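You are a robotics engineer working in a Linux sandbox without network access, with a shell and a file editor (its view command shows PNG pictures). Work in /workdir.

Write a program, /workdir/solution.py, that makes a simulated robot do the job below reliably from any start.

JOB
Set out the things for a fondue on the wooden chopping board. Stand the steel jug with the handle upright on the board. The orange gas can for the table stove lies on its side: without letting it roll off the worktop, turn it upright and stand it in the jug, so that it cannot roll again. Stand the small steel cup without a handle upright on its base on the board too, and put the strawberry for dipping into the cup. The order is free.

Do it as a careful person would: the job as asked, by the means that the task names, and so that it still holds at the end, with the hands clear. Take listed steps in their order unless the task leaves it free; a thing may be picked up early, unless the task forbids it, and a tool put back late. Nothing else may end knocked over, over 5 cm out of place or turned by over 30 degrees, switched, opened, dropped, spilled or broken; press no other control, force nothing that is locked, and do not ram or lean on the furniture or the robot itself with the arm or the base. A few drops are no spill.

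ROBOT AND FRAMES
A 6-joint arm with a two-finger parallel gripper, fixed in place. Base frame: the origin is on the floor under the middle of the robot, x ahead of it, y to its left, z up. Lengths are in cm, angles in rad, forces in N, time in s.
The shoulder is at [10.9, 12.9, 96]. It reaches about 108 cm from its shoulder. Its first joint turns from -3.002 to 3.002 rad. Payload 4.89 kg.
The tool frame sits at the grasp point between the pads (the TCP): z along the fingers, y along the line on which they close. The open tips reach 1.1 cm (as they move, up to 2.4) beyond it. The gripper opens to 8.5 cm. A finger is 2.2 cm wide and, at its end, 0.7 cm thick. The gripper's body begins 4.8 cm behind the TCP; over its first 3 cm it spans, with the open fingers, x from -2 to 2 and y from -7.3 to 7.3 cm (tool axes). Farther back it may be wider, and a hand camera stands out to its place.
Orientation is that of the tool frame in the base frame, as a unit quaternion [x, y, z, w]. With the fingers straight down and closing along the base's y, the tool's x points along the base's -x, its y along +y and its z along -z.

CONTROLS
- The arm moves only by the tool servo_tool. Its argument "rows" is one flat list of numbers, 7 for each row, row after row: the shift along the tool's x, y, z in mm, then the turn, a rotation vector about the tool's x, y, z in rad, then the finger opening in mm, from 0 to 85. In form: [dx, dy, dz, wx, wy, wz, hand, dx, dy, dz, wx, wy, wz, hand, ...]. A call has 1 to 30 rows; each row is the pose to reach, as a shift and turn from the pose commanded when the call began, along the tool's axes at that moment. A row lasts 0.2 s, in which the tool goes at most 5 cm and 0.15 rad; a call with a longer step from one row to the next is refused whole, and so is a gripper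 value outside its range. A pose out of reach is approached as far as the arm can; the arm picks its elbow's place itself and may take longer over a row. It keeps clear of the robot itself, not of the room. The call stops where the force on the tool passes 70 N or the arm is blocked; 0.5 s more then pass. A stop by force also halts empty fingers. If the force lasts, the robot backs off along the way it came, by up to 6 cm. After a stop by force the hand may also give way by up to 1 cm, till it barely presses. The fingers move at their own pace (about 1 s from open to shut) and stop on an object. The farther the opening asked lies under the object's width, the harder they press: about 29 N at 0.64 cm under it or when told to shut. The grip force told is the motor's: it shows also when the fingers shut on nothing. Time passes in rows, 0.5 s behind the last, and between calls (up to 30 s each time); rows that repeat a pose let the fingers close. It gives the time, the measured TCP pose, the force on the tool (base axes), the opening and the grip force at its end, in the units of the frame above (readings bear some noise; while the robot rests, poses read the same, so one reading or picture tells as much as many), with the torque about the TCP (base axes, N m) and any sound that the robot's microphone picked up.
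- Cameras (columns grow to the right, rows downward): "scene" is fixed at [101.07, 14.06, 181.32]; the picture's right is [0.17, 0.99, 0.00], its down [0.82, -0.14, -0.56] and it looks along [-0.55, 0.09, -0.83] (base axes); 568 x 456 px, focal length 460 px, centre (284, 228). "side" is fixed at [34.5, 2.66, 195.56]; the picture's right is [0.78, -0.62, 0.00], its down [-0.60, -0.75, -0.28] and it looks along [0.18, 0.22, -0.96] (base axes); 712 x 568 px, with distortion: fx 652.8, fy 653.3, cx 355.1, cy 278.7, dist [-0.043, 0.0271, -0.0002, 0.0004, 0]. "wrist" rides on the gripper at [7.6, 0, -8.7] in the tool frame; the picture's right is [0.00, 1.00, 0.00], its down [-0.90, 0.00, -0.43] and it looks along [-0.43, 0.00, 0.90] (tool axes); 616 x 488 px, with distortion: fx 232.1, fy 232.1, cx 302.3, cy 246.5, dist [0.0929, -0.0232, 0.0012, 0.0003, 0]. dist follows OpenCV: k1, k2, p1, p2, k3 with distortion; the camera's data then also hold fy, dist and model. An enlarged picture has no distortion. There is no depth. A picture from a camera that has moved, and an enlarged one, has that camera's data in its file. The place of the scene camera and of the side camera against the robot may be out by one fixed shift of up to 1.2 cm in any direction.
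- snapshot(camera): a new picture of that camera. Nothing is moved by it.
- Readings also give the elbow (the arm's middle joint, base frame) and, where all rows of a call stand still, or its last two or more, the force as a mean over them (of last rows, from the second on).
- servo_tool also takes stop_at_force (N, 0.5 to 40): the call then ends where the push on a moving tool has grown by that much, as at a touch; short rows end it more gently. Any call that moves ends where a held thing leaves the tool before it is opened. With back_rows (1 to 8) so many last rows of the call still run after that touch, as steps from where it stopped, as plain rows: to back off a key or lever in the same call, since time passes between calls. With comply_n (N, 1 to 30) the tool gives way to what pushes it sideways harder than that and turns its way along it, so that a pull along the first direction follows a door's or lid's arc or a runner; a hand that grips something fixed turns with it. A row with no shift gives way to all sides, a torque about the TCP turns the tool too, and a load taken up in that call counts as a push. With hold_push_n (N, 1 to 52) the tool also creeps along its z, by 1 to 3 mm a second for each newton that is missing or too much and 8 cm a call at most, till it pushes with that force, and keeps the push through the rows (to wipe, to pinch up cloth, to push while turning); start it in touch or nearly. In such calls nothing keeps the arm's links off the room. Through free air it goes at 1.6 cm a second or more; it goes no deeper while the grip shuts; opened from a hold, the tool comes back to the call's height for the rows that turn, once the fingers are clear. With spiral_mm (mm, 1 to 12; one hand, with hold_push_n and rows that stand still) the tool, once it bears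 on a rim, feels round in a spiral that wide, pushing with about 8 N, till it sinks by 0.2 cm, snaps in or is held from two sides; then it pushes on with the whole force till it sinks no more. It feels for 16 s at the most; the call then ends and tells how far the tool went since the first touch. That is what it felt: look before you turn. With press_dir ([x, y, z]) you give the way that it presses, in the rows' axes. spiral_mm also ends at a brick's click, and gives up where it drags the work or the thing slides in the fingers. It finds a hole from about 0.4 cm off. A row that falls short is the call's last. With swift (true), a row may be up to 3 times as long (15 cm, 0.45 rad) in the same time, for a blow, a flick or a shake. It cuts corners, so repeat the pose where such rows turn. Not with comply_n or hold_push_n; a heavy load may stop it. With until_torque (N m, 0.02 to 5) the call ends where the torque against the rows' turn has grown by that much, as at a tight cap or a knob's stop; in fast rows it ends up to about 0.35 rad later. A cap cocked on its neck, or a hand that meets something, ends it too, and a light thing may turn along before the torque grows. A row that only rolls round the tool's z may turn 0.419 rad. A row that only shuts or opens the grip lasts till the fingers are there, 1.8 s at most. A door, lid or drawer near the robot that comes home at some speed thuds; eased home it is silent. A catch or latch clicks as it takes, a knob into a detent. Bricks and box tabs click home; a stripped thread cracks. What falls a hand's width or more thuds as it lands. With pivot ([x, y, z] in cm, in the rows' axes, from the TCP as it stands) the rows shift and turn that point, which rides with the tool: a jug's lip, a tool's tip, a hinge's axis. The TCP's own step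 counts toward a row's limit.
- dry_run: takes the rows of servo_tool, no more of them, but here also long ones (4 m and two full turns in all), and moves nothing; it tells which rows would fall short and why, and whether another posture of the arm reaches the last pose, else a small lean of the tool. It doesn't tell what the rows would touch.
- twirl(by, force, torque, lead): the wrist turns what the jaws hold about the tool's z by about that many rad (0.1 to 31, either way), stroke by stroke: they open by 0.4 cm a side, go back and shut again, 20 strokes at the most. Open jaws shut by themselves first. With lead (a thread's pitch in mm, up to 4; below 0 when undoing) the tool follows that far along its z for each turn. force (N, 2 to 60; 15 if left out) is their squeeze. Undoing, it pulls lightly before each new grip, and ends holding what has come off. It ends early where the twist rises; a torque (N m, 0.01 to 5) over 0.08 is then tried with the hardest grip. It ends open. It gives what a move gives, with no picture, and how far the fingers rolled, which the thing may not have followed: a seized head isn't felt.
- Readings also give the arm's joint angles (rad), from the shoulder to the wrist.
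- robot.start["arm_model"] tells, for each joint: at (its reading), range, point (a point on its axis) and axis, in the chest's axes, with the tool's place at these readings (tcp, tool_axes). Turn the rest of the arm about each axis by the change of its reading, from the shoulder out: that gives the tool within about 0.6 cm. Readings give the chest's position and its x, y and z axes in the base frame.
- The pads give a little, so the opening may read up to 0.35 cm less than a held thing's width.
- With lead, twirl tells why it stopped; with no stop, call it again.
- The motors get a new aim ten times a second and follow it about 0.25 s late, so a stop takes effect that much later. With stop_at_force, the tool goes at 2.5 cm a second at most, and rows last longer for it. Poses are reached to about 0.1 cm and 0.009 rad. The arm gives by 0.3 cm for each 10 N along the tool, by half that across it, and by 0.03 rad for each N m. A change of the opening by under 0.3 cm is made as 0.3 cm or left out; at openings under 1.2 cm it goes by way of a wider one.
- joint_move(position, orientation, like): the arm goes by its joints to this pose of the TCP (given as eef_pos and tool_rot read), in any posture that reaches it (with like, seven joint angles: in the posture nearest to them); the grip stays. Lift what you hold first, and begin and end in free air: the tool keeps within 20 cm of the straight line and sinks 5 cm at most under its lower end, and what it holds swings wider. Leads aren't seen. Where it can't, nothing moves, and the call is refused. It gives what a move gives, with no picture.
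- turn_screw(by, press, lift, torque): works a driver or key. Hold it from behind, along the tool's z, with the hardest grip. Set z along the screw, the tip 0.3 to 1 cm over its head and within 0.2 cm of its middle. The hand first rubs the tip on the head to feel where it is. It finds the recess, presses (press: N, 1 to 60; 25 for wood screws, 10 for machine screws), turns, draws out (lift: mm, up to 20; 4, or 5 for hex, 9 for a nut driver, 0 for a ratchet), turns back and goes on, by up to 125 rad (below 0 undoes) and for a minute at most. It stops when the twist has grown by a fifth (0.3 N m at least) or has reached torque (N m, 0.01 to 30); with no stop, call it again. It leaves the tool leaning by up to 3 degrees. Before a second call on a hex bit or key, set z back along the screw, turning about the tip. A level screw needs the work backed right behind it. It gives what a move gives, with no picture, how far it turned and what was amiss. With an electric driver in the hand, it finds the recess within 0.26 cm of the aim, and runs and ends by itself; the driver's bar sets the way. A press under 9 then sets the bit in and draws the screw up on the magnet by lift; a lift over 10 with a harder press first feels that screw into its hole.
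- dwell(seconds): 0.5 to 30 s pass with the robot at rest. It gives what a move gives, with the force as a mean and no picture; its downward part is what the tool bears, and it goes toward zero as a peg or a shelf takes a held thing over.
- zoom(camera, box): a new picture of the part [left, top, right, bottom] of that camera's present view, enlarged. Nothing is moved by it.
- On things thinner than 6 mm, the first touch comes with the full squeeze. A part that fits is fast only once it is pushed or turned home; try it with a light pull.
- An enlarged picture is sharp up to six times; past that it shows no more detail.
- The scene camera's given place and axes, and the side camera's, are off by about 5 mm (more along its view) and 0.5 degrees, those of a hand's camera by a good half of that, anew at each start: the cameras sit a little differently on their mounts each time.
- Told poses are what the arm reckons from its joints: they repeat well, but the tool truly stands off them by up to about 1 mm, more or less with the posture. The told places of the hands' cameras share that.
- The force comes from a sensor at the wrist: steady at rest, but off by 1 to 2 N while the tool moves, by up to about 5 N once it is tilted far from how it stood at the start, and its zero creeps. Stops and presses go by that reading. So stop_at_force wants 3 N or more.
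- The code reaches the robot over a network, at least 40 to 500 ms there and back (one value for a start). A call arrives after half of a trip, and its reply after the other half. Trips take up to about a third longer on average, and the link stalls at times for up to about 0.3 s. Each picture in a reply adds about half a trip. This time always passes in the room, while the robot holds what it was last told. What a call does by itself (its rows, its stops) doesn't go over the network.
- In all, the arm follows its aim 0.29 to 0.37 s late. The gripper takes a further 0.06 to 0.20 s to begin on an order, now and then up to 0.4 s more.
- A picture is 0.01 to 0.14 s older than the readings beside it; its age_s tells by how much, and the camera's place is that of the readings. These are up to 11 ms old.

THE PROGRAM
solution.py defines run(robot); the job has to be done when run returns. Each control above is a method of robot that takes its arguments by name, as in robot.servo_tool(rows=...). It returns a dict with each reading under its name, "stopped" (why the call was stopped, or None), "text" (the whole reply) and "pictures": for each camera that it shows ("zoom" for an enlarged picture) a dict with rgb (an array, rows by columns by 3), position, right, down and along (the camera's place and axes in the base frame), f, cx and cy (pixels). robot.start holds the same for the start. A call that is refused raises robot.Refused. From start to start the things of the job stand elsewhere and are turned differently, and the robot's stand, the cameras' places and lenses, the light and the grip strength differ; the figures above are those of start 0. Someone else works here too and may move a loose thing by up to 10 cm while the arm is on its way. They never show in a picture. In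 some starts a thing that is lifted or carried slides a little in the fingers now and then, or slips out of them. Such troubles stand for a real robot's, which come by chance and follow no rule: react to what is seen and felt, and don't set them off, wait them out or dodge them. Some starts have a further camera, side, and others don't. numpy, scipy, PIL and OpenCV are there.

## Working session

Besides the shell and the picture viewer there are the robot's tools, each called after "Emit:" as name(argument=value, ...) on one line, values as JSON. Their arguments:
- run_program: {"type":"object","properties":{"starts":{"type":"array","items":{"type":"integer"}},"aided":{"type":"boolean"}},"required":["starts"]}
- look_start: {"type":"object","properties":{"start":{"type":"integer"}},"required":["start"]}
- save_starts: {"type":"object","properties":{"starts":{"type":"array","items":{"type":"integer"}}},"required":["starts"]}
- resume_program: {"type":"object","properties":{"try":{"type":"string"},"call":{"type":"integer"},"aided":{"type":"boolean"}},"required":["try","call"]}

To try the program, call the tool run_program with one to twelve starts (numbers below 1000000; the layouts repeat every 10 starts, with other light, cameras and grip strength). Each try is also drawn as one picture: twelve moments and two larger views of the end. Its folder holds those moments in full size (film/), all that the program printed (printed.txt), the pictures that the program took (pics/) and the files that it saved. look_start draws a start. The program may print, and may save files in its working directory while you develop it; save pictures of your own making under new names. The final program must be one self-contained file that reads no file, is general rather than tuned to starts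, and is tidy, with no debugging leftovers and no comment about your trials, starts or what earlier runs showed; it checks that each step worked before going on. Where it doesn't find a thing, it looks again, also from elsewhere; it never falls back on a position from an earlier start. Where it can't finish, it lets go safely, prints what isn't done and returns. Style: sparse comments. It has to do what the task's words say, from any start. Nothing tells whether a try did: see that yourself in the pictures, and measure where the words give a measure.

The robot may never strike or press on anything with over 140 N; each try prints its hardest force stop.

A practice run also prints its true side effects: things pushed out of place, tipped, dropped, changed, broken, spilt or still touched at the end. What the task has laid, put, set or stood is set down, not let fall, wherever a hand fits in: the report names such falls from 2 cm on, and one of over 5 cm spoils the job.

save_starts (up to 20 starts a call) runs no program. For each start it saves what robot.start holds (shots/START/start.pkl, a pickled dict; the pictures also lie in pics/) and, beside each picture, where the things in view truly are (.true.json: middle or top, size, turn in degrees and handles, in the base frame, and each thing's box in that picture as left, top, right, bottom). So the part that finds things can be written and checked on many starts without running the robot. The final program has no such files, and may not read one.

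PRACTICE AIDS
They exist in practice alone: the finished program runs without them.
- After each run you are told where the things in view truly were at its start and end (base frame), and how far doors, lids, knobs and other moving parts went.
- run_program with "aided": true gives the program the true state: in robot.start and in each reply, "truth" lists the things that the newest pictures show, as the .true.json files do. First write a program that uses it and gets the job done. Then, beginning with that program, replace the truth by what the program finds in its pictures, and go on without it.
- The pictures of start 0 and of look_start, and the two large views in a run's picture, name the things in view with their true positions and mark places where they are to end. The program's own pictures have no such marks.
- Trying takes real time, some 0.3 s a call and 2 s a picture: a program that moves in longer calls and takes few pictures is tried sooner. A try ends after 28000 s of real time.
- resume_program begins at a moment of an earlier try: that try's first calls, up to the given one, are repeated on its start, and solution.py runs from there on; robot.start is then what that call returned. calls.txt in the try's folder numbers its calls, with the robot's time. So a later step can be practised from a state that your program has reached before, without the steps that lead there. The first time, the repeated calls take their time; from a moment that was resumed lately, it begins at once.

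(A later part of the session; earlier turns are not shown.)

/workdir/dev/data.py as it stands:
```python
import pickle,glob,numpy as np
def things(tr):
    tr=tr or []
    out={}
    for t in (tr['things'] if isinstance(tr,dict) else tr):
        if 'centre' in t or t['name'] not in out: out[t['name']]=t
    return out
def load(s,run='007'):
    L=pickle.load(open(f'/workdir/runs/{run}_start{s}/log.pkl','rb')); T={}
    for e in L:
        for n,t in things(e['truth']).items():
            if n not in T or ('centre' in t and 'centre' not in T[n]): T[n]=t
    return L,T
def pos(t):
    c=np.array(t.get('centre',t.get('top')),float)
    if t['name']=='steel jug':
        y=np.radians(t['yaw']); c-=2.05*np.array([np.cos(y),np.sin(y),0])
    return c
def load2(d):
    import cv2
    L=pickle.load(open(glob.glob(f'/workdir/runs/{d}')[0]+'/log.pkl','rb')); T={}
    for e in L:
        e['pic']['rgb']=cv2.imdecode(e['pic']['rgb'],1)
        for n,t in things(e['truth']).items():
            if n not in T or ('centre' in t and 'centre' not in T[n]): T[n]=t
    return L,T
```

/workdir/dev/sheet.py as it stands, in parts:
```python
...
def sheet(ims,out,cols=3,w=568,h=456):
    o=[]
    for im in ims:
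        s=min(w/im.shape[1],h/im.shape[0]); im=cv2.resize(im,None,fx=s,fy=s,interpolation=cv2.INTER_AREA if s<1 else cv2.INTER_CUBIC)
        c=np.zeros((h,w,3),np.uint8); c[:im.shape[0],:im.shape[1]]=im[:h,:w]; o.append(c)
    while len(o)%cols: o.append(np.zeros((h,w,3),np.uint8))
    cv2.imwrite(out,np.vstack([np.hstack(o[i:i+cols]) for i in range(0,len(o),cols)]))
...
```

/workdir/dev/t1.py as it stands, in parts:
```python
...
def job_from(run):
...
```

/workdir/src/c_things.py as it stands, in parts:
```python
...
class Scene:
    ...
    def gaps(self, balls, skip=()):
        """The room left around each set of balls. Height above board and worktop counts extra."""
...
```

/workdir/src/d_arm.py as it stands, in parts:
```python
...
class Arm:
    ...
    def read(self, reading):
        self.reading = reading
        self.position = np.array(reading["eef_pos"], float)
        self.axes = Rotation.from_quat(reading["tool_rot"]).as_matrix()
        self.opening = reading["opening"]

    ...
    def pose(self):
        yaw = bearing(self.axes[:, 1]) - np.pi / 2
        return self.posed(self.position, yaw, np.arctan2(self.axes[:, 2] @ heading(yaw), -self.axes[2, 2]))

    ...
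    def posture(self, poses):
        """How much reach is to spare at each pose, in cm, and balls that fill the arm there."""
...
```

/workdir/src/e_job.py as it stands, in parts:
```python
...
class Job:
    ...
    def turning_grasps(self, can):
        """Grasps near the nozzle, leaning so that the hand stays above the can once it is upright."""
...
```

```bash
cd /workdir; cat > dev/h3b.py <<'E'
exec(open('dev/t1.py').read())
job,L,T=job_from('019_start30'); sc=job.scene; can=sc.things['can']; a=job.arm
print(a.hand,a.link,a.offset,a.upper,a.fore, T['sesame oil bottle'])
for cost,g in job.turning_grasps(can):
    if g.opening==8.5 and abs(g.pose[4]+0.45)<0.02 and g.pose[2]<can.base[2]+.3:
        r,links=a.posture(g.pose[None]); print(links[0,:5]); print([round(float(sc.gaps(b[None,None],['can'])[0]),1) for b in links[0]])
import json
for s in range(10):
    import pickle
    t=things(json.load(open(glob.glob(f'shots/{s}/pics/*scene.true.json')[0])))
    print(s,[(k[:6],v.get('centre'),v.get('size')) for k,v in t.items() if 'oil' in k or 'butane' in k])
E
python3 dev/h3b.py; ls runs/019_start34/film
```

```text
24.20236 9.99550096728965 13.399528 42.49633755938392 39.19471405322509 {'name': 'sesame oil bottle', 'centre': [65.3, 49.8, 102.0], 'size': [6.4, 6.4, 23.0], 'yaw': -106.0, 'tilt': 0, 'foot_top_z': [90.5, 113.5]}
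[[ 59.64  44.15 115.68   5.5 ]
 [ 58.41  45.36 112.07   5.5 ]
 [ 50.92  39.45 117.05   5.5 ]
 [ 54.1   33.55 117.05   5.5 ]
 [ 25.49  10.51 132.27   5.5 ]]
[-0.1, -0.2, 9.7, 11.6, 46.6, 39.0, 31.5, 24.2, 17.2, 10.8, 31.4, 42.3, 48.6]
0 [('butane', [48.9, 54.9, 93.7], [6.4, 18.5, 6.4])]
1 [('butane', [61.0, 46.5, 93.7], [6.4, 18.5, 6.4])]
2 [('butane', [49.5, 65.0, 93.7], [6.4, 18.5, 6.4])]
3 [('butane', [51.3, 46.1, 93.7], [6.4, 18.5, 6.4])]
4 [('butane', [52.9, 54.6, 93.7], [6.4, 18.5, 6.4]), ('sesame', [69.3, 49.5, 102.0], [6.4, 6.4, 23.0])]
5 [('butane', [49.5, 55.5, 93.7], [6.4, 18.5, 6.4]), ('sesame', [66.0, 50.4, 102.0], [6.4, 6.4, 23.0])]
6 [('butane', [67.4, 54.3, 93.7], [6.4, 18.5, 6.4])]
7 [('butane', [50.1, 56.1, 93.7], [6.4, 18.5, 6.4]), ('sesame', [66.5, 51.0, 102.0], [6.4, 6.4, 23.0])]
8 [('butane', [41.6, 54.7, 93.7], [6.4, 18.5, 6.4]), ('sesame', [58.1, 49.6, 102.0], [6.4, 6.4, 23.0])]
9 [('butane', [61.5, 60.5, 93.7], [6.4, 18.5, 6.4])]
00_0s.png
01_16s.png
02_40s.png
03_58s.png
04_80s.png
05_104s.png
06_127s.png
07_153s.png
08_183s.png
09_219s.png
10_264s.png
11_305s.png
```

```bash
cd /workdir; python3 - <<'E'
import cv2,glob,sys
sys.path.insert(0,'dev'); from sheet import sheet
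fs=sorted(glob.glob('runs/019_start37/film/*.png'))
print(fs, cv2.imread(fs[0]).shape)
sheet([cv2.imread(f) for f in fs[3:9]],'v/a.png',3,620,498)
E
```

```text
['runs/019_start37/film/00_0s.png', 'runs/019_start37/film/01_10s.png', 'runs/019_start37/film/02_34s.png', 'runs/019_start37/film/03_46s.png', 'runs/019_start37/film/04_66s.png', 'runs/019_start37/film/05_80s.png', 'runs/019_start37/film/06_99s.png', 'runs/019_start37/film/07_112s.png', 'runs/019_start37/film/08_138s.png', 'runs/019_start37/film/09_154s.png', 'runs/019_start37/film/10_181s.png', 'runs/019_start37/film/11_198s.png'] (400, 640, 3)
```

View /workdir/v/a.png

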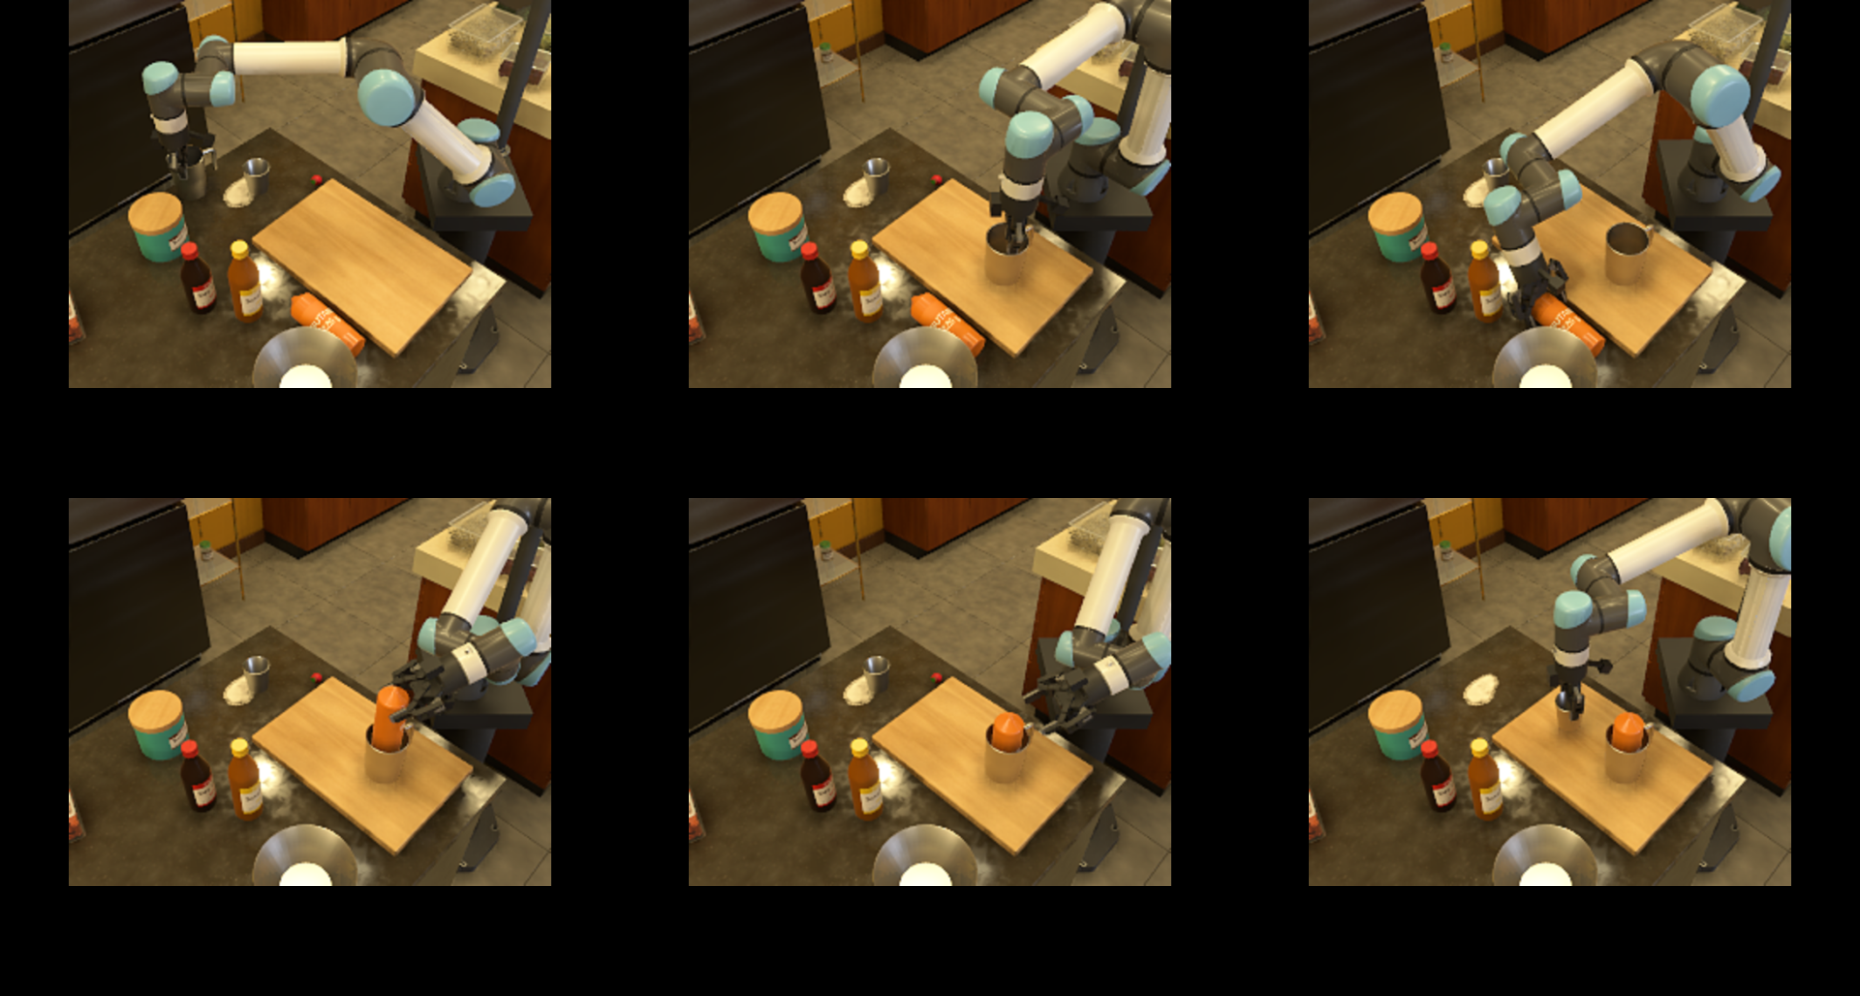

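```bash
cd /workdir; wc -l src/*.py; cat src/a_head.py src/b_view.py
```

```text
  153 src/a_head.py
  250 src/b_view.py
  452 src/c_things.py
  119 src/d_arm.py
  632 src/e_job.py
 1606 total
"""Sets out the fondue things on the chopping board: jug, gas can in it, cup, strawberry in it.

Lengths are in cm, angles in rad. A pose is (x, y, z, yaw, tilt): the jaws close along a level
line, the hand camera looks towards yaw, and a positive tilt swings the fingers that way too.
"""
from dataclasses import dataclass
from functools import cached_property
from itertools import product

import cv2
import numpy as np
from scipy.signal import fftconvolve
from scipy.spatial.transform import Rotation

UP = np.array([0.0, 0.0, 1.0])
TAU = 2 * np.pi


@dataclass(frozen=True)
class Shape:
    rim: float
    foot: float
    height: float

    @property
    def taper(self):
        return (self.rim - self.foot) / self.height


JUG = Shape(rim=4.65, foot=4.3, height=12.0)
CUP = Shape(rim=3.47, foot=2.8, height=7.8)
BOWL = Shape(rim=9.75, foot=5.0, height=7.7)
RIM_BEAD, VESSEL_FLOOR = 0.15, 0.4
HANDLE_REACH, HANDLE_DROP = 8.3, 1.3
BOARD_LENGTH, BOARD_WIDTH, BOARD_THICKNESS, BOARD_BEVEL = 45.0, 30.0, 2.5, 0.4
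CAN_RADIUS, CAN_LENGTH = 3.2, 18.5
CAN_PROFILE = ([0.0, 15.5, 16.2, 17.0, 17.6, CAN_LENGTH], [3.2, 3.2, 2.9, 1.9, 1.05, 0.4])
BERRY_RADIUS = 1.4

OPEN = 8.5
WALL_WIDTHS, CUP_WIDTHS, CAN_WIDTHS = (0.15, 1.7), (6.2, 7.5), (5.85, 6.95)
MARGIN = 4.0
HIGH_HOVER, LOW_HOVER = 6.5, 1.5
CAN_GRIP = 14.0  # from the can's base, so that the fingers stay above the jug's rim
CAN_HOVER = JUG.height + 2.6
RIM_GRIP = 2.0  # deep enough for the bead of the rim to sit behind the pads
CUP_DIP = 2.85  # how far fingers that hold the strawberry fit into the cup


class Setback(Exception):
    """A step did not go as planned."""


# ---------------------------------------------------------------- geometry

def unit(v):
    return np.asarray(v, float) / np.linalg.norm(v, axis=-1, keepdims=True)


def heading(angle):
    angle = np.asarray(angle, float)
    return np.stack([np.cos(angle), np.sin(angle), np.zeros_like(angle)], -1)


def sloping(angle, pitch):
    return heading(angle) * np.cos(pitch) + UP * np.sin(pitch)


def bearing(v):
    return np.arctan2(v[..., 1], v[..., 0])


def turned(v, angle):
    return Rotation.from_rotvec(angle * UP).apply(v)


def wrap(angle):
    return (angle + np.pi) % TAU - np.pi


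def apart(a, b):
    return np.hypot(a[..., 0] - b[..., 0], a[..., 1] - b[..., 1])


def at_height(point, z):
    return np.array([point[0], point[1], z], float)


def turns(count):
    return np.arange(count) * TAU / count


def spokes_of(axis, count):
    first = unit(np.cross(axis, [0.48, 0.6, 0.64]))
    return heading(turns(count)) @ np.array([first, np.cross(axis, first), axis])


def corner_gap(a, b):
    """Signed distance from a corner, given those from its two faces."""
    return np.hypot(np.maximum(a, 0), np.maximum(b, 0)) + np.minimum(np.maximum(a, b), 0)


def tool_axes(yaw, tilt):
    ahead, tilt = heading(yaw), np.asarray(tilt, float)[..., None]
    z = ahead * np.sin(tilt) - UP * np.cos(tilt)
    x = -ahead * np.cos(tilt) - UP * np.sin(tilt)
    return np.stack([x, np.cross(z, x), z], -1)


def shifted(pose, shift):
    return pose + np.array([*shift, 0, 0])


def spaced(poses, step, turn=0.12):
    """The straight path through poses, in even steps, without its start."""
    path = []
    for a, b in zip(poses, poses[1:]):
        count = np.ceil(max(np.linalg.norm(b[:3] - a[:3]) / step, np.linalg.norm(b[3:] - a[3:]) / turn) - 1e-3)
        path += [a + (b - a) * (k + 1) / count for k in range(int(count))]
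    return np.array(path or [poses[-1]])


def fingertip(opening):
    """How far the tips reach beyond the TCP."""
    return float(np.interp(opening, [0.0, 3.0, 5.0, 6.4, 8.5], [2.4, 2.35, 2.1, 1.8, 1.1]))


def finger_balls(opening):
    """Balls (x, y, z, radius) that fill the fingers and the palm, in the tool frame."""
    half, tip = opening / 2, fingertip(opening)
    one = [(x, half + 0.4, tip - d, 0.45) for x in (-0.7, 0, 0.7) for d in (0.4, 1.2, 2.0, 2.8)]
    one += [(x, half + 0.7, tip - d, 0.6) for x in (-0.3, 0.3) for d in (1.4, 2.4, 3.4)]
    one += [(x, half + 0.7, tip - 4.7, 0.9) for x in (-1.0, 1.0)]
    one += [(0, (half + 2.3) * (1 - k) + 6.1 * k, tip - 4.9 - 4.8 * k, 0.95) for k in np.linspace(0, 1, 5)]
    for k in (0.33, 0.67):
        one += [(x, (half + 0.7) * (1 - k) + 1.3 * k, (tip - 4.7) * (1 - k) - 8 * k, 1.0) for x in (-1, 1)]
    one = np.array(one + [(0, 1.6, -7.0, 2.4)])
    return np.vstack([one, one * [1, -1, 1, 1]])


def hand_balls(opening):
    body = [(0, 0, z, 4.0) for z in (-11.0, -13.5, -16.0, -19.0)]
    camera = [(7.9, 0, -9.4, 2.3), (5.0, 0, -11.0, 1.3), (-4.3, 0, -9.5, 2.2)]
    return np.vstack([finger_balls(opening), body, camera])


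def as_balls(points, radius):
    return np.concatenate([points, np.full_like(points[..., :1], radius)], -1)


def placed(balls, position, axes):
    centres = position[..., None, :] + balls[:, :3] @ np.swapaxes(axes, -1, -2)
    return as_balls(centres, 0) + balls * [0, 0, 0, 1]


# ---------------------------------------------------------------- pictures

class View:
    """A picture with its camera model. Balls in `blockers` hide what lies behind them."""

    def __init__(self, picture, blockers=None):
        self.picture = picture
        self.rgb = np.asarray(picture["rgb"])
        self.eye = np.asarray(picture["position"], float)
        self.axes = np.column_stack([unit(picture[k]) for k in ("right", "down", "along")])
        self.focal = np.array([picture["f"], picture.get("fy", picture["f"])], float)
        self.centre = np.array([picture["cx"], picture["cy"]], float) - 0.5
        dist = picture.get("dist")
        self.dist = np.zeros(5) if dist is None else np.asarray(dist, float)
        self.blockers = blockers

    def remount(self, mount):
        """Corrects the camera by a shift and a turn along its own axes."""
        self.eye = self.eye + self.axes @ mount[:3]
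        self.axes = self.axes @ Rotation.from_rotvec(mount[3:]).as_matrix()
        self.__dict__.pop("clear", None)
        return self

    def as_seen(self, points, mount):
        """Where points would appear to this camera if it truly sat at `mount`."""
        local = (points - self.eye) @ self.axes - mount[:3]
        return self.eye + local @ Rotation.from_rotvec(mount[3:]).as_matrix() @ self.axes.T

    def distort(self, x, y):
        k1, k2, p1, p2, k3 = self.dist
        r = x * x + y * y
        gain = 1 + r * (k1 + r * (k2 + r * k3))
        return (x * gain + 2 * p1 * x * y + p2 * (r + 2 * x * x),
                y * gain + 2 * p2 * x * y + p1 * (r + 2 * y * y))

    def project(self, points):
        local = (np.asarray(points, float) - self.eye) @ self.axes
        depth = np.maximum(local[..., 2], 1e-3)
        x, y = local[..., 0] / depth, local[..., 1] / depth
        inside = x * x + y * y < 3.2
        x, y = self.distort(np.where(inside, x, 0), np.where(inside, y, 0))
        return np.where(inside[..., None], np.stack([x, y], -1) * self.focal + self.centre, -99.0)

    def rays(self, pixels):
        wanted = (np.asarray(pixels, float) - self.centre) / self.focal
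        xy = wanted.copy()
        for _ in range(8):
            xy += wanted - np.stack(self.distort(xy[..., 0], xy[..., 1]), -1)
        return unit(np.concatenate([xy, np.ones_like(xy[..., :1])], -1) @ self.axes.T)

    def on_plane(self, pixels, z):
        rays = self.rays(pixels)
        return self.eye + rays * ((z - self.eye[2]) / rays[..., 2:])

    def sample(self, feature, points):
        """Values of a feature at a 2D array of points, and whether each is in sight."""
        pixels = self.project(points).astype(np.float32)
        values = cv2.remap(getattr(self, feature), pixels, None, cv2.INTER_LINEAR, borderMode=cv2.BORDER_REPLICATE)
        return values, cv2.remap(self.clear, pixels, None, cv2.INTER_NEAREST) > 0

    def share(self, feature, centre, radius=0.7):
        """The mean of a feature over a small ball."""
        disc = radius * heading(turns(12)) @ self.axes.T
        return float(self.sample(feature, centre + np.array([disc, disc / 2]))[0].mean())

    def trace(self, feature, points, across, reach):
        """How far across each point the nearby bright ridge ("shine") or falling edge lies."""
        pixel = np.linalg.norm(points - self.eye, axis=1) / self.focal[0]
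        shifts = np.linspace(-1, 1, 41) * np.maximum(reach, 2.5 * pixel)[:, None]
        width = (1.2 * pixel + (RIM_BEAD if feature == "shine" else 0))[:, None]
        (inner, _), (middle, seen), (outer, _) = (
            self.sample(feature, points[:, None] + (shifts + k * width)[..., None] * across[:, None])
            for k in (-1, 0, 1))
        response = middle - np.maximum(inner, outer) if feature == "shine" else inner - outer
        response = response * seen * np.hanning(61)[10:51] ** 0.5
        near = np.abs(np.arange(41) - response.argmax(1)[:, None]) <= 6
        weights = np.maximum(response - 0.7 * response.max(1, keepdims=True), 0) * near + 1e-9
        return (weights * shifts).sum(1) / weights.sum(1), response.max(1), seen[:, 12:29].all(1), pixel

    @cached_property
    def clear(self):
        rows, columns = self.rgb.shape[:2]
        mask = np.ones((rows // 4, columns // 4), np.uint8)
        if self.blockers is not None:
            rays = self.rays(np.stack(np.meshgrid(*(np.arange(n) * 4 + 1.5 for n in mask.shape[::-1])), -1))
            offsets = self.blockers[:, :3] - self.eye
            limit = np.sqrt(np.maximum((offsets ** 2).sum(1) - (self.blockers[:, 3] + 0.15) ** 2, 0))
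            mask[(rays @ offsets.T > limit).any(-1)] = 0
            mask = cv2.morphologyEx(mask, cv2.MORPH_OPEN, np.ones((5, 5), np.uint8))
        mask = cv2.resize(mask, (columns, rows), interpolation=cv2.INTER_NEAREST)
        mask[[0, 1, -2, -1], :] = mask[:, [0, 1, -2, -1]] = 0
        return mask

    @cached_property
    def smooth(self):
        return cv2.GaussianBlur(self.rgb.astype(np.float32), (0, 0), 0.7)

    @cached_property
    def light(self):
        return np.log(self.smooth.mean(-1) + 25)

    @cached_property
    def shine(self):
        return np.log(self.smooth[..., 1:].mean(-1) + 40)

    @cached_property
    def hsv(self):
        hue, saturation, value = np.moveaxis(cv2.cvtColor(self.smooth / 255, cv2.COLOR_RGB2HSV), -1, 0)
        return np.where(hue > 300, hue - 360, hue), saturation, value

    def colour(self, low, high, saturation, value):
        h, s, v = self.hsv
        return ((h > low) & (h < high) & (s > saturation) & (v > value)).astype(np.float32)

    @cached_property
    def warmth(self):
        return (self.smooth[..., 0] - self.smooth[..., 2]) / 128

    @cached_property
    def chill(self):
        return -self.warmth

    @cached_property
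    def wood(self):
        return np.clip((self.warmth - 0.45) / 0.3, 0, 1) * self.colour(29, 64, 0.3, 0.6)

    @cached_property
    def red(self):
        return self.colour(-20, 14, 0.55, 0.18)

    @cached_property
    def dim_red(self):
        return self.colour(-20, 14, 0.55, 0.06)

    @cached_property
    def green(self):
        return self.colour(68, 140, 0.45, 0.2)

    @cached_property
    def yellow(self):
        return self.colour(40, 66, 0.25, 0.75)

    @cached_property
    def amber(self):
        return self.colour(18, 40, 0.75, 0.2)

    @cached_property
    def redness(self):
        return (self.smooth[..., 0] - self.smooth[..., 1]) / 80

    @cached_property
    def orange(self):
        """Near 1 on the can, near 0 on the board, the worktop and steel."""
        red, green, _ = np.moveaxis(self.smooth, -1, 0)
        return np.clip(((red - green) / (red + 20) - 0.21) / 0.09, 0, 1) * self.colour(13, 38, 0.42, 0.3)

    @cached_property
    def bright_orange(self):
        lit = self.orange * np.clip((self.hsv[2] - 0.6) / 0.15, 0, 1)
        return cv2.morphologyEx(lit, cv2.MORPH_CLOSE, np.ones((5, 5), np.uint8))


class Map:
    """A square seen from above, in which several views vote for where a thing is."""

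    def __init__(self, centre, half, step=0.25):
        self.step = step
        ticks = np.arange(-half, half + step / 2, step)
        self.points = np.stack(np.meshgrid(centre[0] + ticks, centre[1] + ticks, [0.0]), -1)[:, :, 0]

    def offsets(self, half):
        count = int(np.ceil(half / self.step))
        ticks = np.arange(-count, count + 1) * self.step
        return ticks[None, :] + 1j * ticks[:, None]

    def blend(self, views, z, feature):
        total, count = 0.0, 0.5 if len(views) > 1 else 0.01
        for view in views:
            image, seen = view.sample("light" if feature == "edges" else feature, self.points + z * UP)
            if feature == "edges":
                slope = cv2.Scharr(image, -1, 1, 0, scale=1 / 32) + 1j * cv2.Scharr(image, -1, 0, 1, scale=1 / 32)
                image = slope ** 2 / (np.abs(slope) ** 2 + (0.14 * self.step) ** 2)
            total, count = total + image * seen, count + seen
        return total / count

    def match(self, image, inside, outside=None, weight=1.0):
        kernel = inside / np.abs(inside).sum() - (0 if outside is None else weight * outside / outside.sum())
        return fftconvolve(image, kernel[::-1, ::-1], mode="same").real

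    def rings(self, views, z, radius):
        d = self.offsets(radius + 1)
        kernel = np.exp(-((np.abs(d) - radius) / 0.3) ** 2 - 2j * np.angle(d))
        return self.match(self.blend(views, z, "edges"), kernel)

    def discs(self, views, z, feature, radius, weight=1.0):
        d = np.abs(self.offsets(radius + 2.2))
        return self.match(self.blend(views, z, feature), d < radius, (d > radius + 0.9) & (d < radius + 2.2), weight)

    def bars(self, views, z, feature, half_length, half_width, count, weight=1.0):
        """The best score of a bar at each place, and its direction. Edges count where they run along it."""
        image, scores = self.blend(views, z, feature), []
        for angle in turns(count) / 2:
            d = self.offsets(np.hypot(half_length, half_width) + 4) * np.exp(-1j * angle)
            beyond = np.maximum(np.abs(d.real) - half_length, np.abs(d.imag) - half_width)
            aligned = -image * np.exp(-2j * angle) if feature == "edges" else image
            scores.append(self.match(aligned, beyond < 0, (beyond > 0.5) & (beyond < 2.5), weight))
        return np.max(scores, 0), np.argmax(scores, 0) * np.pi / count

    def peak(self, scores, z, *extras):
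        index = np.unravel_index(np.argmax(scores), scores.shape)
        return (float(scores[index]), self.points[index] + z * UP, *(extra[index] for extra in extras))

    def peaks(self, count, least, scores, z, *extras):
        for _ in range(count):
            score, point, *rest = self.peak(scores, z, *extras)
            if score > least:
                yield point, *rest
            scores = np.where(apart(self.points, point) < 6, -1, scores)


def fit(outline, guess, spread, views, feature, reaches=(0.8, 0.4, 0.25), contrast=0.1):
    """Fits the parameters of outline(parameters, view) -> (points, across, used) to edges.

    Gives the parameters and the share of the outline in sight that the pictures bear out.
    """
    guess, spread = np.array(guess, float), np.array(spread, float)
    parameters, support = guess.copy(), 0.0
    for reach in reaches:
        parts = []
        for view in views:
            points, across, used = outline(parameters, view)
            gap, strength, seen, pixel = view.trace(feature, points, across, reach)
            slopes = [((outline(parameters + nudge, view)[0] - points) * across).sum(1) * 100
                      for nudge in np.diag(spread / 100)]
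            parts.append(np.column_stack([gap, strength > contrast, pixel, *slopes])[used & seen])
        table = np.vstack(parts)
        gap, found, pixel, slopes = table[:, 0], table[:, 1], table[:, 2], table[:, 3:]
        if found.sum() < 12:
            return parameters, 0.0
        noise, step = 0.03 + 0.5 * pixel, np.zeros(len(guess))
        for slack in (reach, reach / 2, reach / 4, 0, 0, 0):
            miss = gap - slopes @ step
            weights = found / noise ** 2 / (1 + (miss / (noise + slack)) ** 2) ** 2
            step = np.linalg.solve(slopes.T * weights @ slopes + 4 * np.eye(len(guess)),
                                   slopes.T * weights @ gap + 4 * (guess - parameters) / spread)
        parameters = parameters + step * spread
        support = float((found * (np.abs(gap - slopes @ step) < 0.06 + noise)).sum() / max(len(gap), 30))
    return parameters, support
```

```bash
cd /workdir; cat src/c_things.py
```

```text
def facing(points, tangents, outward, eye):
    """Unit vectors across an outline as the eye sees it, pointing outward."""
    across = unit(np.cross(tangents, eye - points))
    return across * np.where((across * outward).sum(-1, keepdims=True) < 0, -1, 1)


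def flanks(base, axis, along, radius, slope, eye):
    """The two side outlines of a round body, given its radius and slope at places along the axis."""
    height = (eye - base) @ axis
    toward = eye - base - height * axis
    cosine = (radius + slope * (height - along)) / np.linalg.norm(toward)
    near = np.clip(cosine, -1, 1)[:, None]
    for sign in (-1, 1):
        spokes = near * unit(toward) + sign * np.sqrt(1 - near ** 2) * unit(np.cross(axis, toward))
        yield (base + along[:, None] * axis + radius[:, None] * spokes,
               unit(spokes - slope[:, None] * axis), np.abs(cosine) < 0.98)


def joined(parts):
    return tuple(np.concatenate(part) for part in zip(*parts))


def finger_outline(position, axes, eye):
    """The edges of the wide open pads that stand out against what lies below."""
    far = [(-1.1, OPEN / 2, z, 0, 0, 1, -1, 0, 0) for z in np.linspace(-2.0, 0.2, 14)]
    end = [(x, OPEN / 2, 1.1, 1, 0, 0, 0, 0, 1) for x in np.linspace(-0.5, 0.5, 10)]
    front = [(0.93, OPEN / 2 + y, 0.99, 0, 1, 0, 0, 0, 1) for y in np.linspace(0.25, 0.55, 6)]
    one = np.array(far + end + front).reshape(-1, 3, 3)
    points, tangents, outward = np.moveaxis(np.vstack([one, one * [1, -1, 1]]) @ axes.T, 1, 0)
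    return position + points, facing(position + points, tangents, -outward, eye), np.ones(len(points), bool)


# ---------------------------------------------------------------- things
# As obstacles they are posts (x, y, bottom, top, radius); as loads they are balls.

def post(point, bottom, top, radius):
    return [point[0], point[1], point[2] + bottom, point[2] + top, radius]


@dataclass
class Board:
    centre: np.ndarray  # of the top face
    angle: float

    def inset(self, points):
        """How far points lie inside the edges, seen from above."""
        offsets = points[..., :3] - self.centre
        return -corner_gap(np.abs(offsets @ heading(self.angle)) - BOARD_LENGTH / 2,
                           np.abs(offsets @ heading(self.angle + np.pi / 2)) - BOARD_WIDTH / 2)

    def outline(self, eye):
        """The top edges whose side faces are turned away from the eye."""
        sides = np.repeat(np.arange(4), 24)
        outward = heading(self.angle + sides * np.pi / 2)
        along, halves = np.cross(UP, outward), np.array([BOARD_LENGTH, BOARD_WIDTH]) / 2
        points = self.centre + outward * (halves[sides % 2, None] - BOARD_BEVEL) - BOARD_BEVEL * UP
        points = points + along * (halves[1 - sides % 2] * np.tile(np.linspace(-0.92, 0.92, 24), 4))[:, None]
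        across = facing(points, along, outward, eye)
        return points + BOARD_BEVEL * across, across, ((eye - points) * outward).sum(1) < 0


@dataclass
class Vessel:
    shape: Shape
    foot: np.ndarray
    votes: np.ndarray = None  # for each way that a handle may point
    up = UP

    @property
    def handle(self):
        return None if self.votes is None else turns(len(self.votes))[self.votes.argmax()]

    @property
    def centre(self):
        return self.foot + UP * self.shape.height / 2

    @property
    def top(self):
        return self.foot[2] + self.shape.height

    def outline(self, eye, beyond=0.0):
        spokes = heading(turns(72))
        points = at_height(self.foot, self.top - RIM_BEAD) + self.shape.rim * spokes
        across = facing(points, np.cross(UP, spokes), spokes, eye)
        return points + beyond * across, across, np.ones(72, bool)

    def handle_votes(self, view):
        """How clearly edges run outward from the rim, all the way round. Near views count more."""
        area = Map(self.foot, 9, 0.125)
        edges, d = area.blend([view], self.top - HANDLE_DROP, "edges"), area.offsets(9)
        votes = []
        for angle in turns(120):
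            local = d * np.exp(-1j * angle)
            bar = (np.abs(local.real - 6.5) < 1.3) & (np.abs(local.imag) < 0.7)
            votes.append(-(edges[bar] * np.exp(-2j * angle)).real.mean())
        return np.array(votes) * min(20 / np.linalg.norm(view.eye - at_height(self.foot, self.top)), 1) ** 3

    def moved(self, foot, turn):
        votes = None if self.votes is None else np.roll(self.votes, round(turn / TAU * len(self.votes)))
        return Vessel(self.shape, foot, votes)

    def shows_red(self, view):
        """Whether the strawberry, or its image in the steel, is seen through the mouth."""
        mouth = at_height(self.foot, self.top)
        values, seen = view.sample("dim_red", mouth + np.linspace(0.5, 3.0, 6)[:, None, None] * heading(turns(24)))
        return unit(view.eye - mouth)[2] > 0.8 and (values * seen).mean() > 0.03

    def posts(self):
        shape = self.shape
        count = int(np.ceil((shape.rim - shape.foot) / 0.6))
        return [post(self.foot, shape.height * k / count, shape.height * (k + 1) / count,
                     shape.foot + RIM_BEAD + (shape.rim - shape.foot) * (k + 1) / count) for k in range(count)]

    def handle_posts(self):
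        if self.handle is None:
            return []
        return [post(self.foot + r * heading(self.handle), 1, self.shape.height - 1, 0.9) for r in (5.6, 6.8, 8.0)]

    def balls(self):
        shape = self.shape
        points = [self.foot + UP * shape.height * k + heading(turns(12)) * (shape.foot * (1 - k) + shape.rim * k)
                  for k in (0, 0.5, 1)]
        if self.handle is not None:
            points.append([self.foot + 8.5 * heading(self.handle) + UP * z for z in (2.0, 6.0, 10.5)])
        return as_balls(np.vstack(points), 0)


@dataclass
class Tipped:
    """A vessel that lies on its side."""
    shape: Shape
    centre: np.ndarray
    up: np.ndarray  # from its foot to its mouth
    roll: float = None  # of the handle, from its left side over the top

    @property
    def foot(self):
        return self.centre - self.up * self.shape.height / 2

    @property
    def mouth(self):
        return self.centre + self.up * (self.shape.height / 2 - RIM_BEAD)

    @property
    def left(self):
        return unit(np.cross(UP, self.up))

    def moved(self, foot, turn):
        return Vessel(self.shape, foot)

    def wall(self, eye):
        shape, spokes = self.shape, spokes_of(self.up, 60)
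        along, slope = np.linspace(0.1, 0.9, 10) * shape.height, np.full(10, shape.taper)
        parts = list(flanks(self.foot, self.up, along, shape.foot + slope * along, slope, eye))
        for sign, radius in ((-1, shape.foot), (1, shape.rim + RIM_BEAD / 2)):
            points = self.centre + sign * self.up * shape.height / 2 + radius * spokes
            parts.append((points, facing(points, np.cross(self.up, spokes), sign * self.up, eye),
                          (unit(eye - points) * spokes).sum(1) > 0.4))
        return joined(parts)

    def rim(self, eye):
        spokes = spokes_of(self.up, 60)
        points = self.mouth + self.shape.rim * spokes
        return points, facing(points, np.cross(self.up, spokes), spokes, eye), unit(eye - points) @ self.up > 0.15

    def handle(self, eye):
        outward = np.cos(self.roll) * self.left + np.sin(self.roll) * np.cross(self.up, self.left)
        corner = self.foot + (self.shape.height - HANDLE_DROP) * self.up + HANDLE_REACH * outward
        steps = np.linspace(0.5, 6, 15)[:, None]
        points = np.vstack([corner - steps[:7] * outward, corner - steps * self.up])
        aside = ((points - self.centre) * unit(np.cross(eye - points, self.up))).sum(1)
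        return (points, facing(points, np.array([outward] * 7 + [self.up] * 15), outward + self.up, eye),
                np.abs(aside) > self.shape.rim + 0.8)

    def handle_points(self):
        return np.zeros((0, 3)) if self.roll is None else self.handle(self.centre + 50 * UP)[0][::3]

    def posts(self):
        radius = self.shape.rim
        return [post(self.centre + k * self.up * (self.shape.height / 2 - 0.7 * radius), -radius, radius, 1.1 * radius)
                for k in (-1, 0, 1)]

    def handle_posts(self):
        return [post(point, -0.6, 0.6, 0.7) for point in self.handle_points()]

    def balls(self):
        spokes = spokes_of(self.up, 12)
        rings = self.foot + self.shape.foot * spokes, self.mouth + self.shape.rim * spokes
        return as_balls(np.vstack([*rings, self.handle_points()]), 0)


@dataclass
class Can:
    base: np.ndarray
    axis: np.ndarray
    up = UP

    @property
    def centre(self):
        return self.base + self.axis * CAN_LENGTH / 2

    @property
    def foot(self):
        return self.base if self.standing else self.centre - CAN_RADIUS * UP

    @property
    def standing(self):
        return self.axis[2] > 0.7

    def moved(self, foot, turn):
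        return Can(foot + turned(self.base - self.foot, turn), turned(self.axis, turn))

    def outline(self, eye, above=-np.inf):
        along = np.concatenate([np.linspace(0.8, 15, 20), np.linspace(15.8, 18.3, 10)])
        radius = np.interp(along, *CAN_PROFILE)
        slope = (np.interp(along + 0.1, *CAN_PROFILE) - np.interp(along - 0.1, *CAN_PROFILE)) / 0.2
        parts = list(flanks(self.base, self.axis, along, radius, slope, eye))
        spokes = spokes_of(self.axis, 36)
        rim = self.base + (CAN_RADIUS - 0.1) * spokes
        parts.append((rim, facing(rim, np.cross(self.axis, spokes), spokes - self.axis, eye),
                      (((eye - rim) * spokes).sum(1) > 0) == ((eye - self.base) @ self.axis > 0)))
        shoulder = self.base + 15.7 * self.axis + (CAN_RADIUS - 0.08) * spokes
        parts.append((shoulder, facing(shoulder, np.cross(self.axis, spokes), spokes, eye),
                      (((eye - shoulder) * spokes).sum(1) < 0) & (unit(eye - shoulder) @ self.axis > 0.85)))
        points, across, used = joined(parts)
        return points, across, used & (points[:, 2] > above)

    def core(self):
        return self.base + np.linspace(2.0, 15.3, 10)[:, None] * self.axis

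    def posts(self):
        return [post(point, -CAN_RADIUS, CAN_RADIUS, CAN_RADIUS) for point in self.core()]

    def balls(self):
        rim = self.base + CAN_RADIUS * spokes_of(self.axis, 12)
        return np.vstack([as_balls(self.core()[1:], CAN_RADIUS), as_balls(rim, 0)])


@dataclass
class Berry:
    centre: np.ndarray
    angle: float = 0.0  # of its long axis
    up = UP

    @property
    def foot(self):
        return self.centre - BERRY_RADIUS * UP

    def moved(self, foot, turn):
        return Berry(foot + BERRY_RADIUS * UP, self.angle + turn)

    def askew(self, yaw):
        return abs(np.sin(yaw - self.angle))

    def posts(self):
        return [post(self.centre, -BERRY_RADIUS, BERRY_RADIUS, 1.8)]

    def balls(self):
        return as_balls(self.centre[None], BERRY_RADIUS)


def berry_pixels(view, centre):
    """The red and the green pixels of the fruit that lies at about `centre`."""
    reach = 2.6 * view.focal[0] / np.linalg.norm(centre - view.eye)
    window = np.zeros(view.rgb.shape[:2], np.uint8)
    cv2.circle(window, tuple(int(v) for v in view.project(centre)), int(1.2 * reach), 1, -1)
    fruit = ((view.red + view.green) * window).astype(np.uint8)
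    count, labels, stats, _ = cv2.connectedComponentsWithStats(
        cv2.morphologyEx(fruit, cv2.MORPH_CLOSE, np.ones((5, 5), np.uint8)))
    blob = labels == (1 + stats[1:, cv2.CC_STAT_AREA].argmax() if count > 1 else -1)
    return (np.argwhere(blob * colour)[:, ::-1] for colour in (view.red, view.green))


def measure_berry(view, centre):
    red, green = berry_pixels(view, centre)
    if len(red) < 12 or not view.sample("red", centre + heading(turns(8))[None])[1].all():
        return None
    pixels = np.vstack([red, green])
    middle, size, _ = cv2.minAreaRect(view.on_plane(pixels, centre[2])[:, :2].astype(np.float32))
    if not 2.0 < min(size) < 3.8:
        return None
    centre = at_height(middle, centre[2])
    if len(green) > 0.05 * len(red):
        return Berry(centre, bearing(view.on_plane(green, centre[2] + 0.3).mean(0) - centre))
    rays = view.rays(pixels)
    sight = rays.mean(0)
    longest = np.linalg.svd(rays - sight, full_matrices=False)[2][0]
    return Berry(centre, bearing(longest - sight * longest[2] / sight[2]))


class Scene:
    """What is known of the board, the things of the job and the clutter around them."""

    def __init__(self, board):
        self.board = board
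        self.things = dict.fromkeys(("jug", "can", "cup", "berry"))
        self.clutter = []

    @property
    def worktop(self):
        return self.board.centre[2] - BOARD_THICKNESS

    def levels(self, area):
        """The worktop's and the board's height, each with the places where things rest on it."""
        inset = self.board.inset(area.points)
        both = (self.worktop, inset < 0), (self.board.centre[2], inset > 0)
        return [(level, there) for level, there in both if there.any()]

    def find(self, name, views, centre, half):
        known = self.things[name]
        if name == "berry":
            found = self.find_berry(views, Map(centre, half))
        elif name == "can":
            found = self.find_can(views, Map(centre, half + 10, 0.5), known)
        else:
            shape = JUG if name == "jug" else CUP
            found = self.find_vessel(shape, views, Map(centre, half), known)
            if not found and (len(views) > 1 or isinstance(known, Tipped)):
                found = self.find_tipped(shape, views, Map(centre, half + 5, 0.5), known)
        return max(found, key=lambda pair: pair[0])[1] if found else None

    def find_vessel(self, shape, views, area, known):
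        found = []
        for level, there in self.levels(area):
            scores = area.rings(views, level + shape.height - RIM_BEAD, shape.rim) * there
            peaks = [area.peak(scores, level)]
            if isinstance(known, Vessel) and abs(known.foot[2] - level) < 1 and apart(peaks[0][1], known.foot) > 1:
                peaks.append(area.peak(np.where(apart(area.points, known.foot) < 1, scores, -1), level))
            for score, foot in peaks:
                grey = 0.0
                if level > self.worktop:
                    foot, grey = fit(lambda p, view: Vessel(shape, p).outline(view.eye, RIM_BEAD),
                                     foot, [0.5, 0.5, 0.1], views, "chill", (0.5, 0.3), 0.15)
                foot, bright = fit(lambda p, view: Vessel(shape, p).outline(view.eye), foot, [0.5, 0.5, 0.1],
                                   views, "shine", (0.3,) if grey > 0.5 else (0.5, 0.3), 0.04)
                support = max(grey, bright)
                if support > 0.3 and score + support > 0.75:
                    found.append((score + support, Vessel(shape, foot)))
        return found

    def find_tipped(self, shape, views, area, known):
        """Its wall mirrors the ceiling in bright streaks along the axis. It may lean on the board's edge."""
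        def lying(p, roll=None):
            return Tipped(shape, p[:3], sloping(*p[3:]), roll)

        radius, guesses, found = (shape.rim + shape.foot) / 2, [], []
        for level, there in self.levels(area):
            scores, angles = area.bars(views, level + 1.5 * radius, "edges", shape.height / 2, 0.8 * radius, 18, 0.5)
            for centre, angle in area.peaks(5, 0.1, scores * there, level + radius, angles):
                props = (0, -0.2, 0.2) if -shape.height < self.board.inset(centre) < 0 else (0,)
                guesses += [[*(centre + UP * abs(prop) * shape.height / 2), angle + turn, shape.taper + prop]
                            for turn, prop in product((0, np.pi), props)]
        if isinstance(known, Tipped):
            guesses.append([*known.centre, bearing(known.up), np.arcsin(known.up[2])])
        for guess in guesses:
            features = ("light", "chill") if self.board.inset(np.array(guess)) > 0 else ("light",)
            p, wall = max((fit(lambda p, view: lying(p).wall(view.eye), guess, [2, 2, 0.3, 0.2, 0.06],
                               views, feature, (2.0, 1.2, 0.7, 0.4)) for feature in features), key=lambda pair: pair[1])
            if wall < 0.4:
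                continue
            p, rim = fit(lambda p, view: lying(p).rim(view.eye), p, [0.4, 0.4, 0.2, 0.05, 0.04], views, "shine",
                         (0.6, 0.3), 0.04)
            handles = [fit(lambda roll, view: lying(p, roll[0]).handle(view.eye), [roll], [0.3], views, "shine",
                           (1.2, 0.6), 0.08) for roll in (-0.48, np.pi + 0.48) if shape is JUG]
            (roll,), handle = max(handles, key=lambda pair: pair[1], default=([None], 0))
            found.append((wall + (rim + handle) / 2, lying(p, roll)))
        return [(score, vessel) for score, vessel in found if score > 0.7]

    def find_can(self, views, area, known):
        found = []
        for level, there in self.levels(area):
            def lying(p):
                axis = sloping(*p[3:])
                return Can(p[:3] - axis * CAN_LENGTH / 2, axis)

            def standing(p):
                return Can(at_height(p, level + VESSEL_FLOOR / 2), unit([p[2], p[3], 1]))

            scores, angles = area.bars(views, level + CAN_RADIUS, "bright_orange", 8.6, 3.0, 18, 2.0)
            guesses = [(centre + 0.6 * heading(way), way)
                       for centre, angle in area.peaks(3, 0.15, scores * there, level + CAN_RADIUS, angles)
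                       for way in (angle, angle + np.pi)]
            if known is not None and not known.standing and abs(known.foot[2] - level) < 1:
                guesses.append((known.centre, bearing(known.axis)))
            for centre, way in guesses:
                p, support = fit(lambda p, view: lying(p).outline(view.eye), [*centre, way, 0],
                                 [1.5, 1.5, 0.15, 0.2, 0.02], views, "redness", (1.4, 0.7, 0.3), 0.12)
                found.append((support, lying(p)))
            for centre, in area.peaks(2, 0.2, area.discs(views, level + 15, "bright_orange", 2.8, 1.5) * there, level):
                p, support = fit(lambda p, view: standing(p).outline(view.eye, level + JUG.height),
                                 [*centre[:2], 0, 0], [1.5, 1.5, 0.02, 0.02], views, "redness", (1.4, 0.7, 0.3), 0.12)
                found.append((support, standing(p)))
        return [(support + 0.1 * (known is not None and np.linalg.norm(can.base - known.base) < 1), can)
                for support, can in found if support > 0.55]

    def find_berry(self, views, area):
        found, cup = [], self.things["cup"]
        if cup is not None and any(cup.shows_red(view) for view in views):
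            found.append((1.0, Berry(cup.foot + (VESSEL_FLOOR + BERRY_RADIUS) * UP)))
        for level, there in self.levels(area):
            z = level + BERRY_RADIUS
            score, centre = area.peak(area.discs(views, z, "red", 1.3) * there, z)
            for view in sorted(views, key=lambda v: np.linalg.norm(v.eye - centre)) if score > 0.35 else ():
                berry = measure_berry(view, centre)
                if berry is not None:
                    found.append((score, berry))
                    break
        return found

    def find_clutter(self, views, centre, half):
        area, level = Map(centre, half), self.worktop
        self.clutter = []
        score, foot = area.peak(area.rings(views, level + BOWL.height - 0.1, BOWL.rim), level)
        if score > 0.25:
            self.clutter += Vessel(BOWL, foot).posts()
        score, foot = area.peak(area.discs(views, level + 11.8, "wood", 6.0), level)
        if score > 0.45:
            self.clutter.append(post(foot, 0, 12, 6.3))
        oil = area.discs(views, level + 22.5, "yellow", 1.5) * (area.discs(views, level + 16, "amber", 2.0) > 0.2)
        for scores, height in ((oil, 23), (area.discs(views, level + 18.3, "red", 1.5), 20)):
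            score, foot = area.peak(scores, level)
            if score > 0.3:
                self.clutter += [post(foot, 0, height - 5, 3.3), post(foot, height - 5, height, 2.2)]

    def gaps(self, balls, skip=()):
        """The room left around each set of balls. Height above board and worktop counts extra."""
        posts = list(self.clutter)
        for name, thing in self.things.items():
            if thing is not None:
                posts += [] if name in skip else thing.posts()
                posts += thing.handle_posts() if name == "jug" else []
        z, radius = balls[..., 2], balls[..., 3]
        gaps = np.minimum(1.6 * (z - radius - self.worktop),
                          corner_gap(-self.board.inset(balls) - radius, 1.6 * (z - radius - self.board.centre[2])))
        for x, y, bottom, top, girth in posts:
            gaps = np.minimum(gaps, corner_gap(apart(balls, np.array([x, y])) - girth,
                                               np.maximum(z - top, bottom - z)) - radius)
        return gaps.min(-1)


def find_board(views, around):
    area = Map(around, 50, 1.0)
    peaks = []
    for z in around[2] + np.arange(-15, 16, 3):
        scores, angles = area.bars(views, z, "wood", BOARD_LENGTH / 2, BOARD_WIDTH / 2, 24)
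        peaks.append(area.peak(scores, z, angles))
    _, centre, angle = max(peaks, key=lambda peak: peak[0])
    p, support = fit(lambda p, view: Board(p[:3], p[3]).outline(view.eye),
                     [*centre, angle], [3, 3, 4, 0.1], views, "warmth", (3, 1.5, 0.7, 0.4))
    return Board(p[:3], p[3]) if support > 0.6 else None
```

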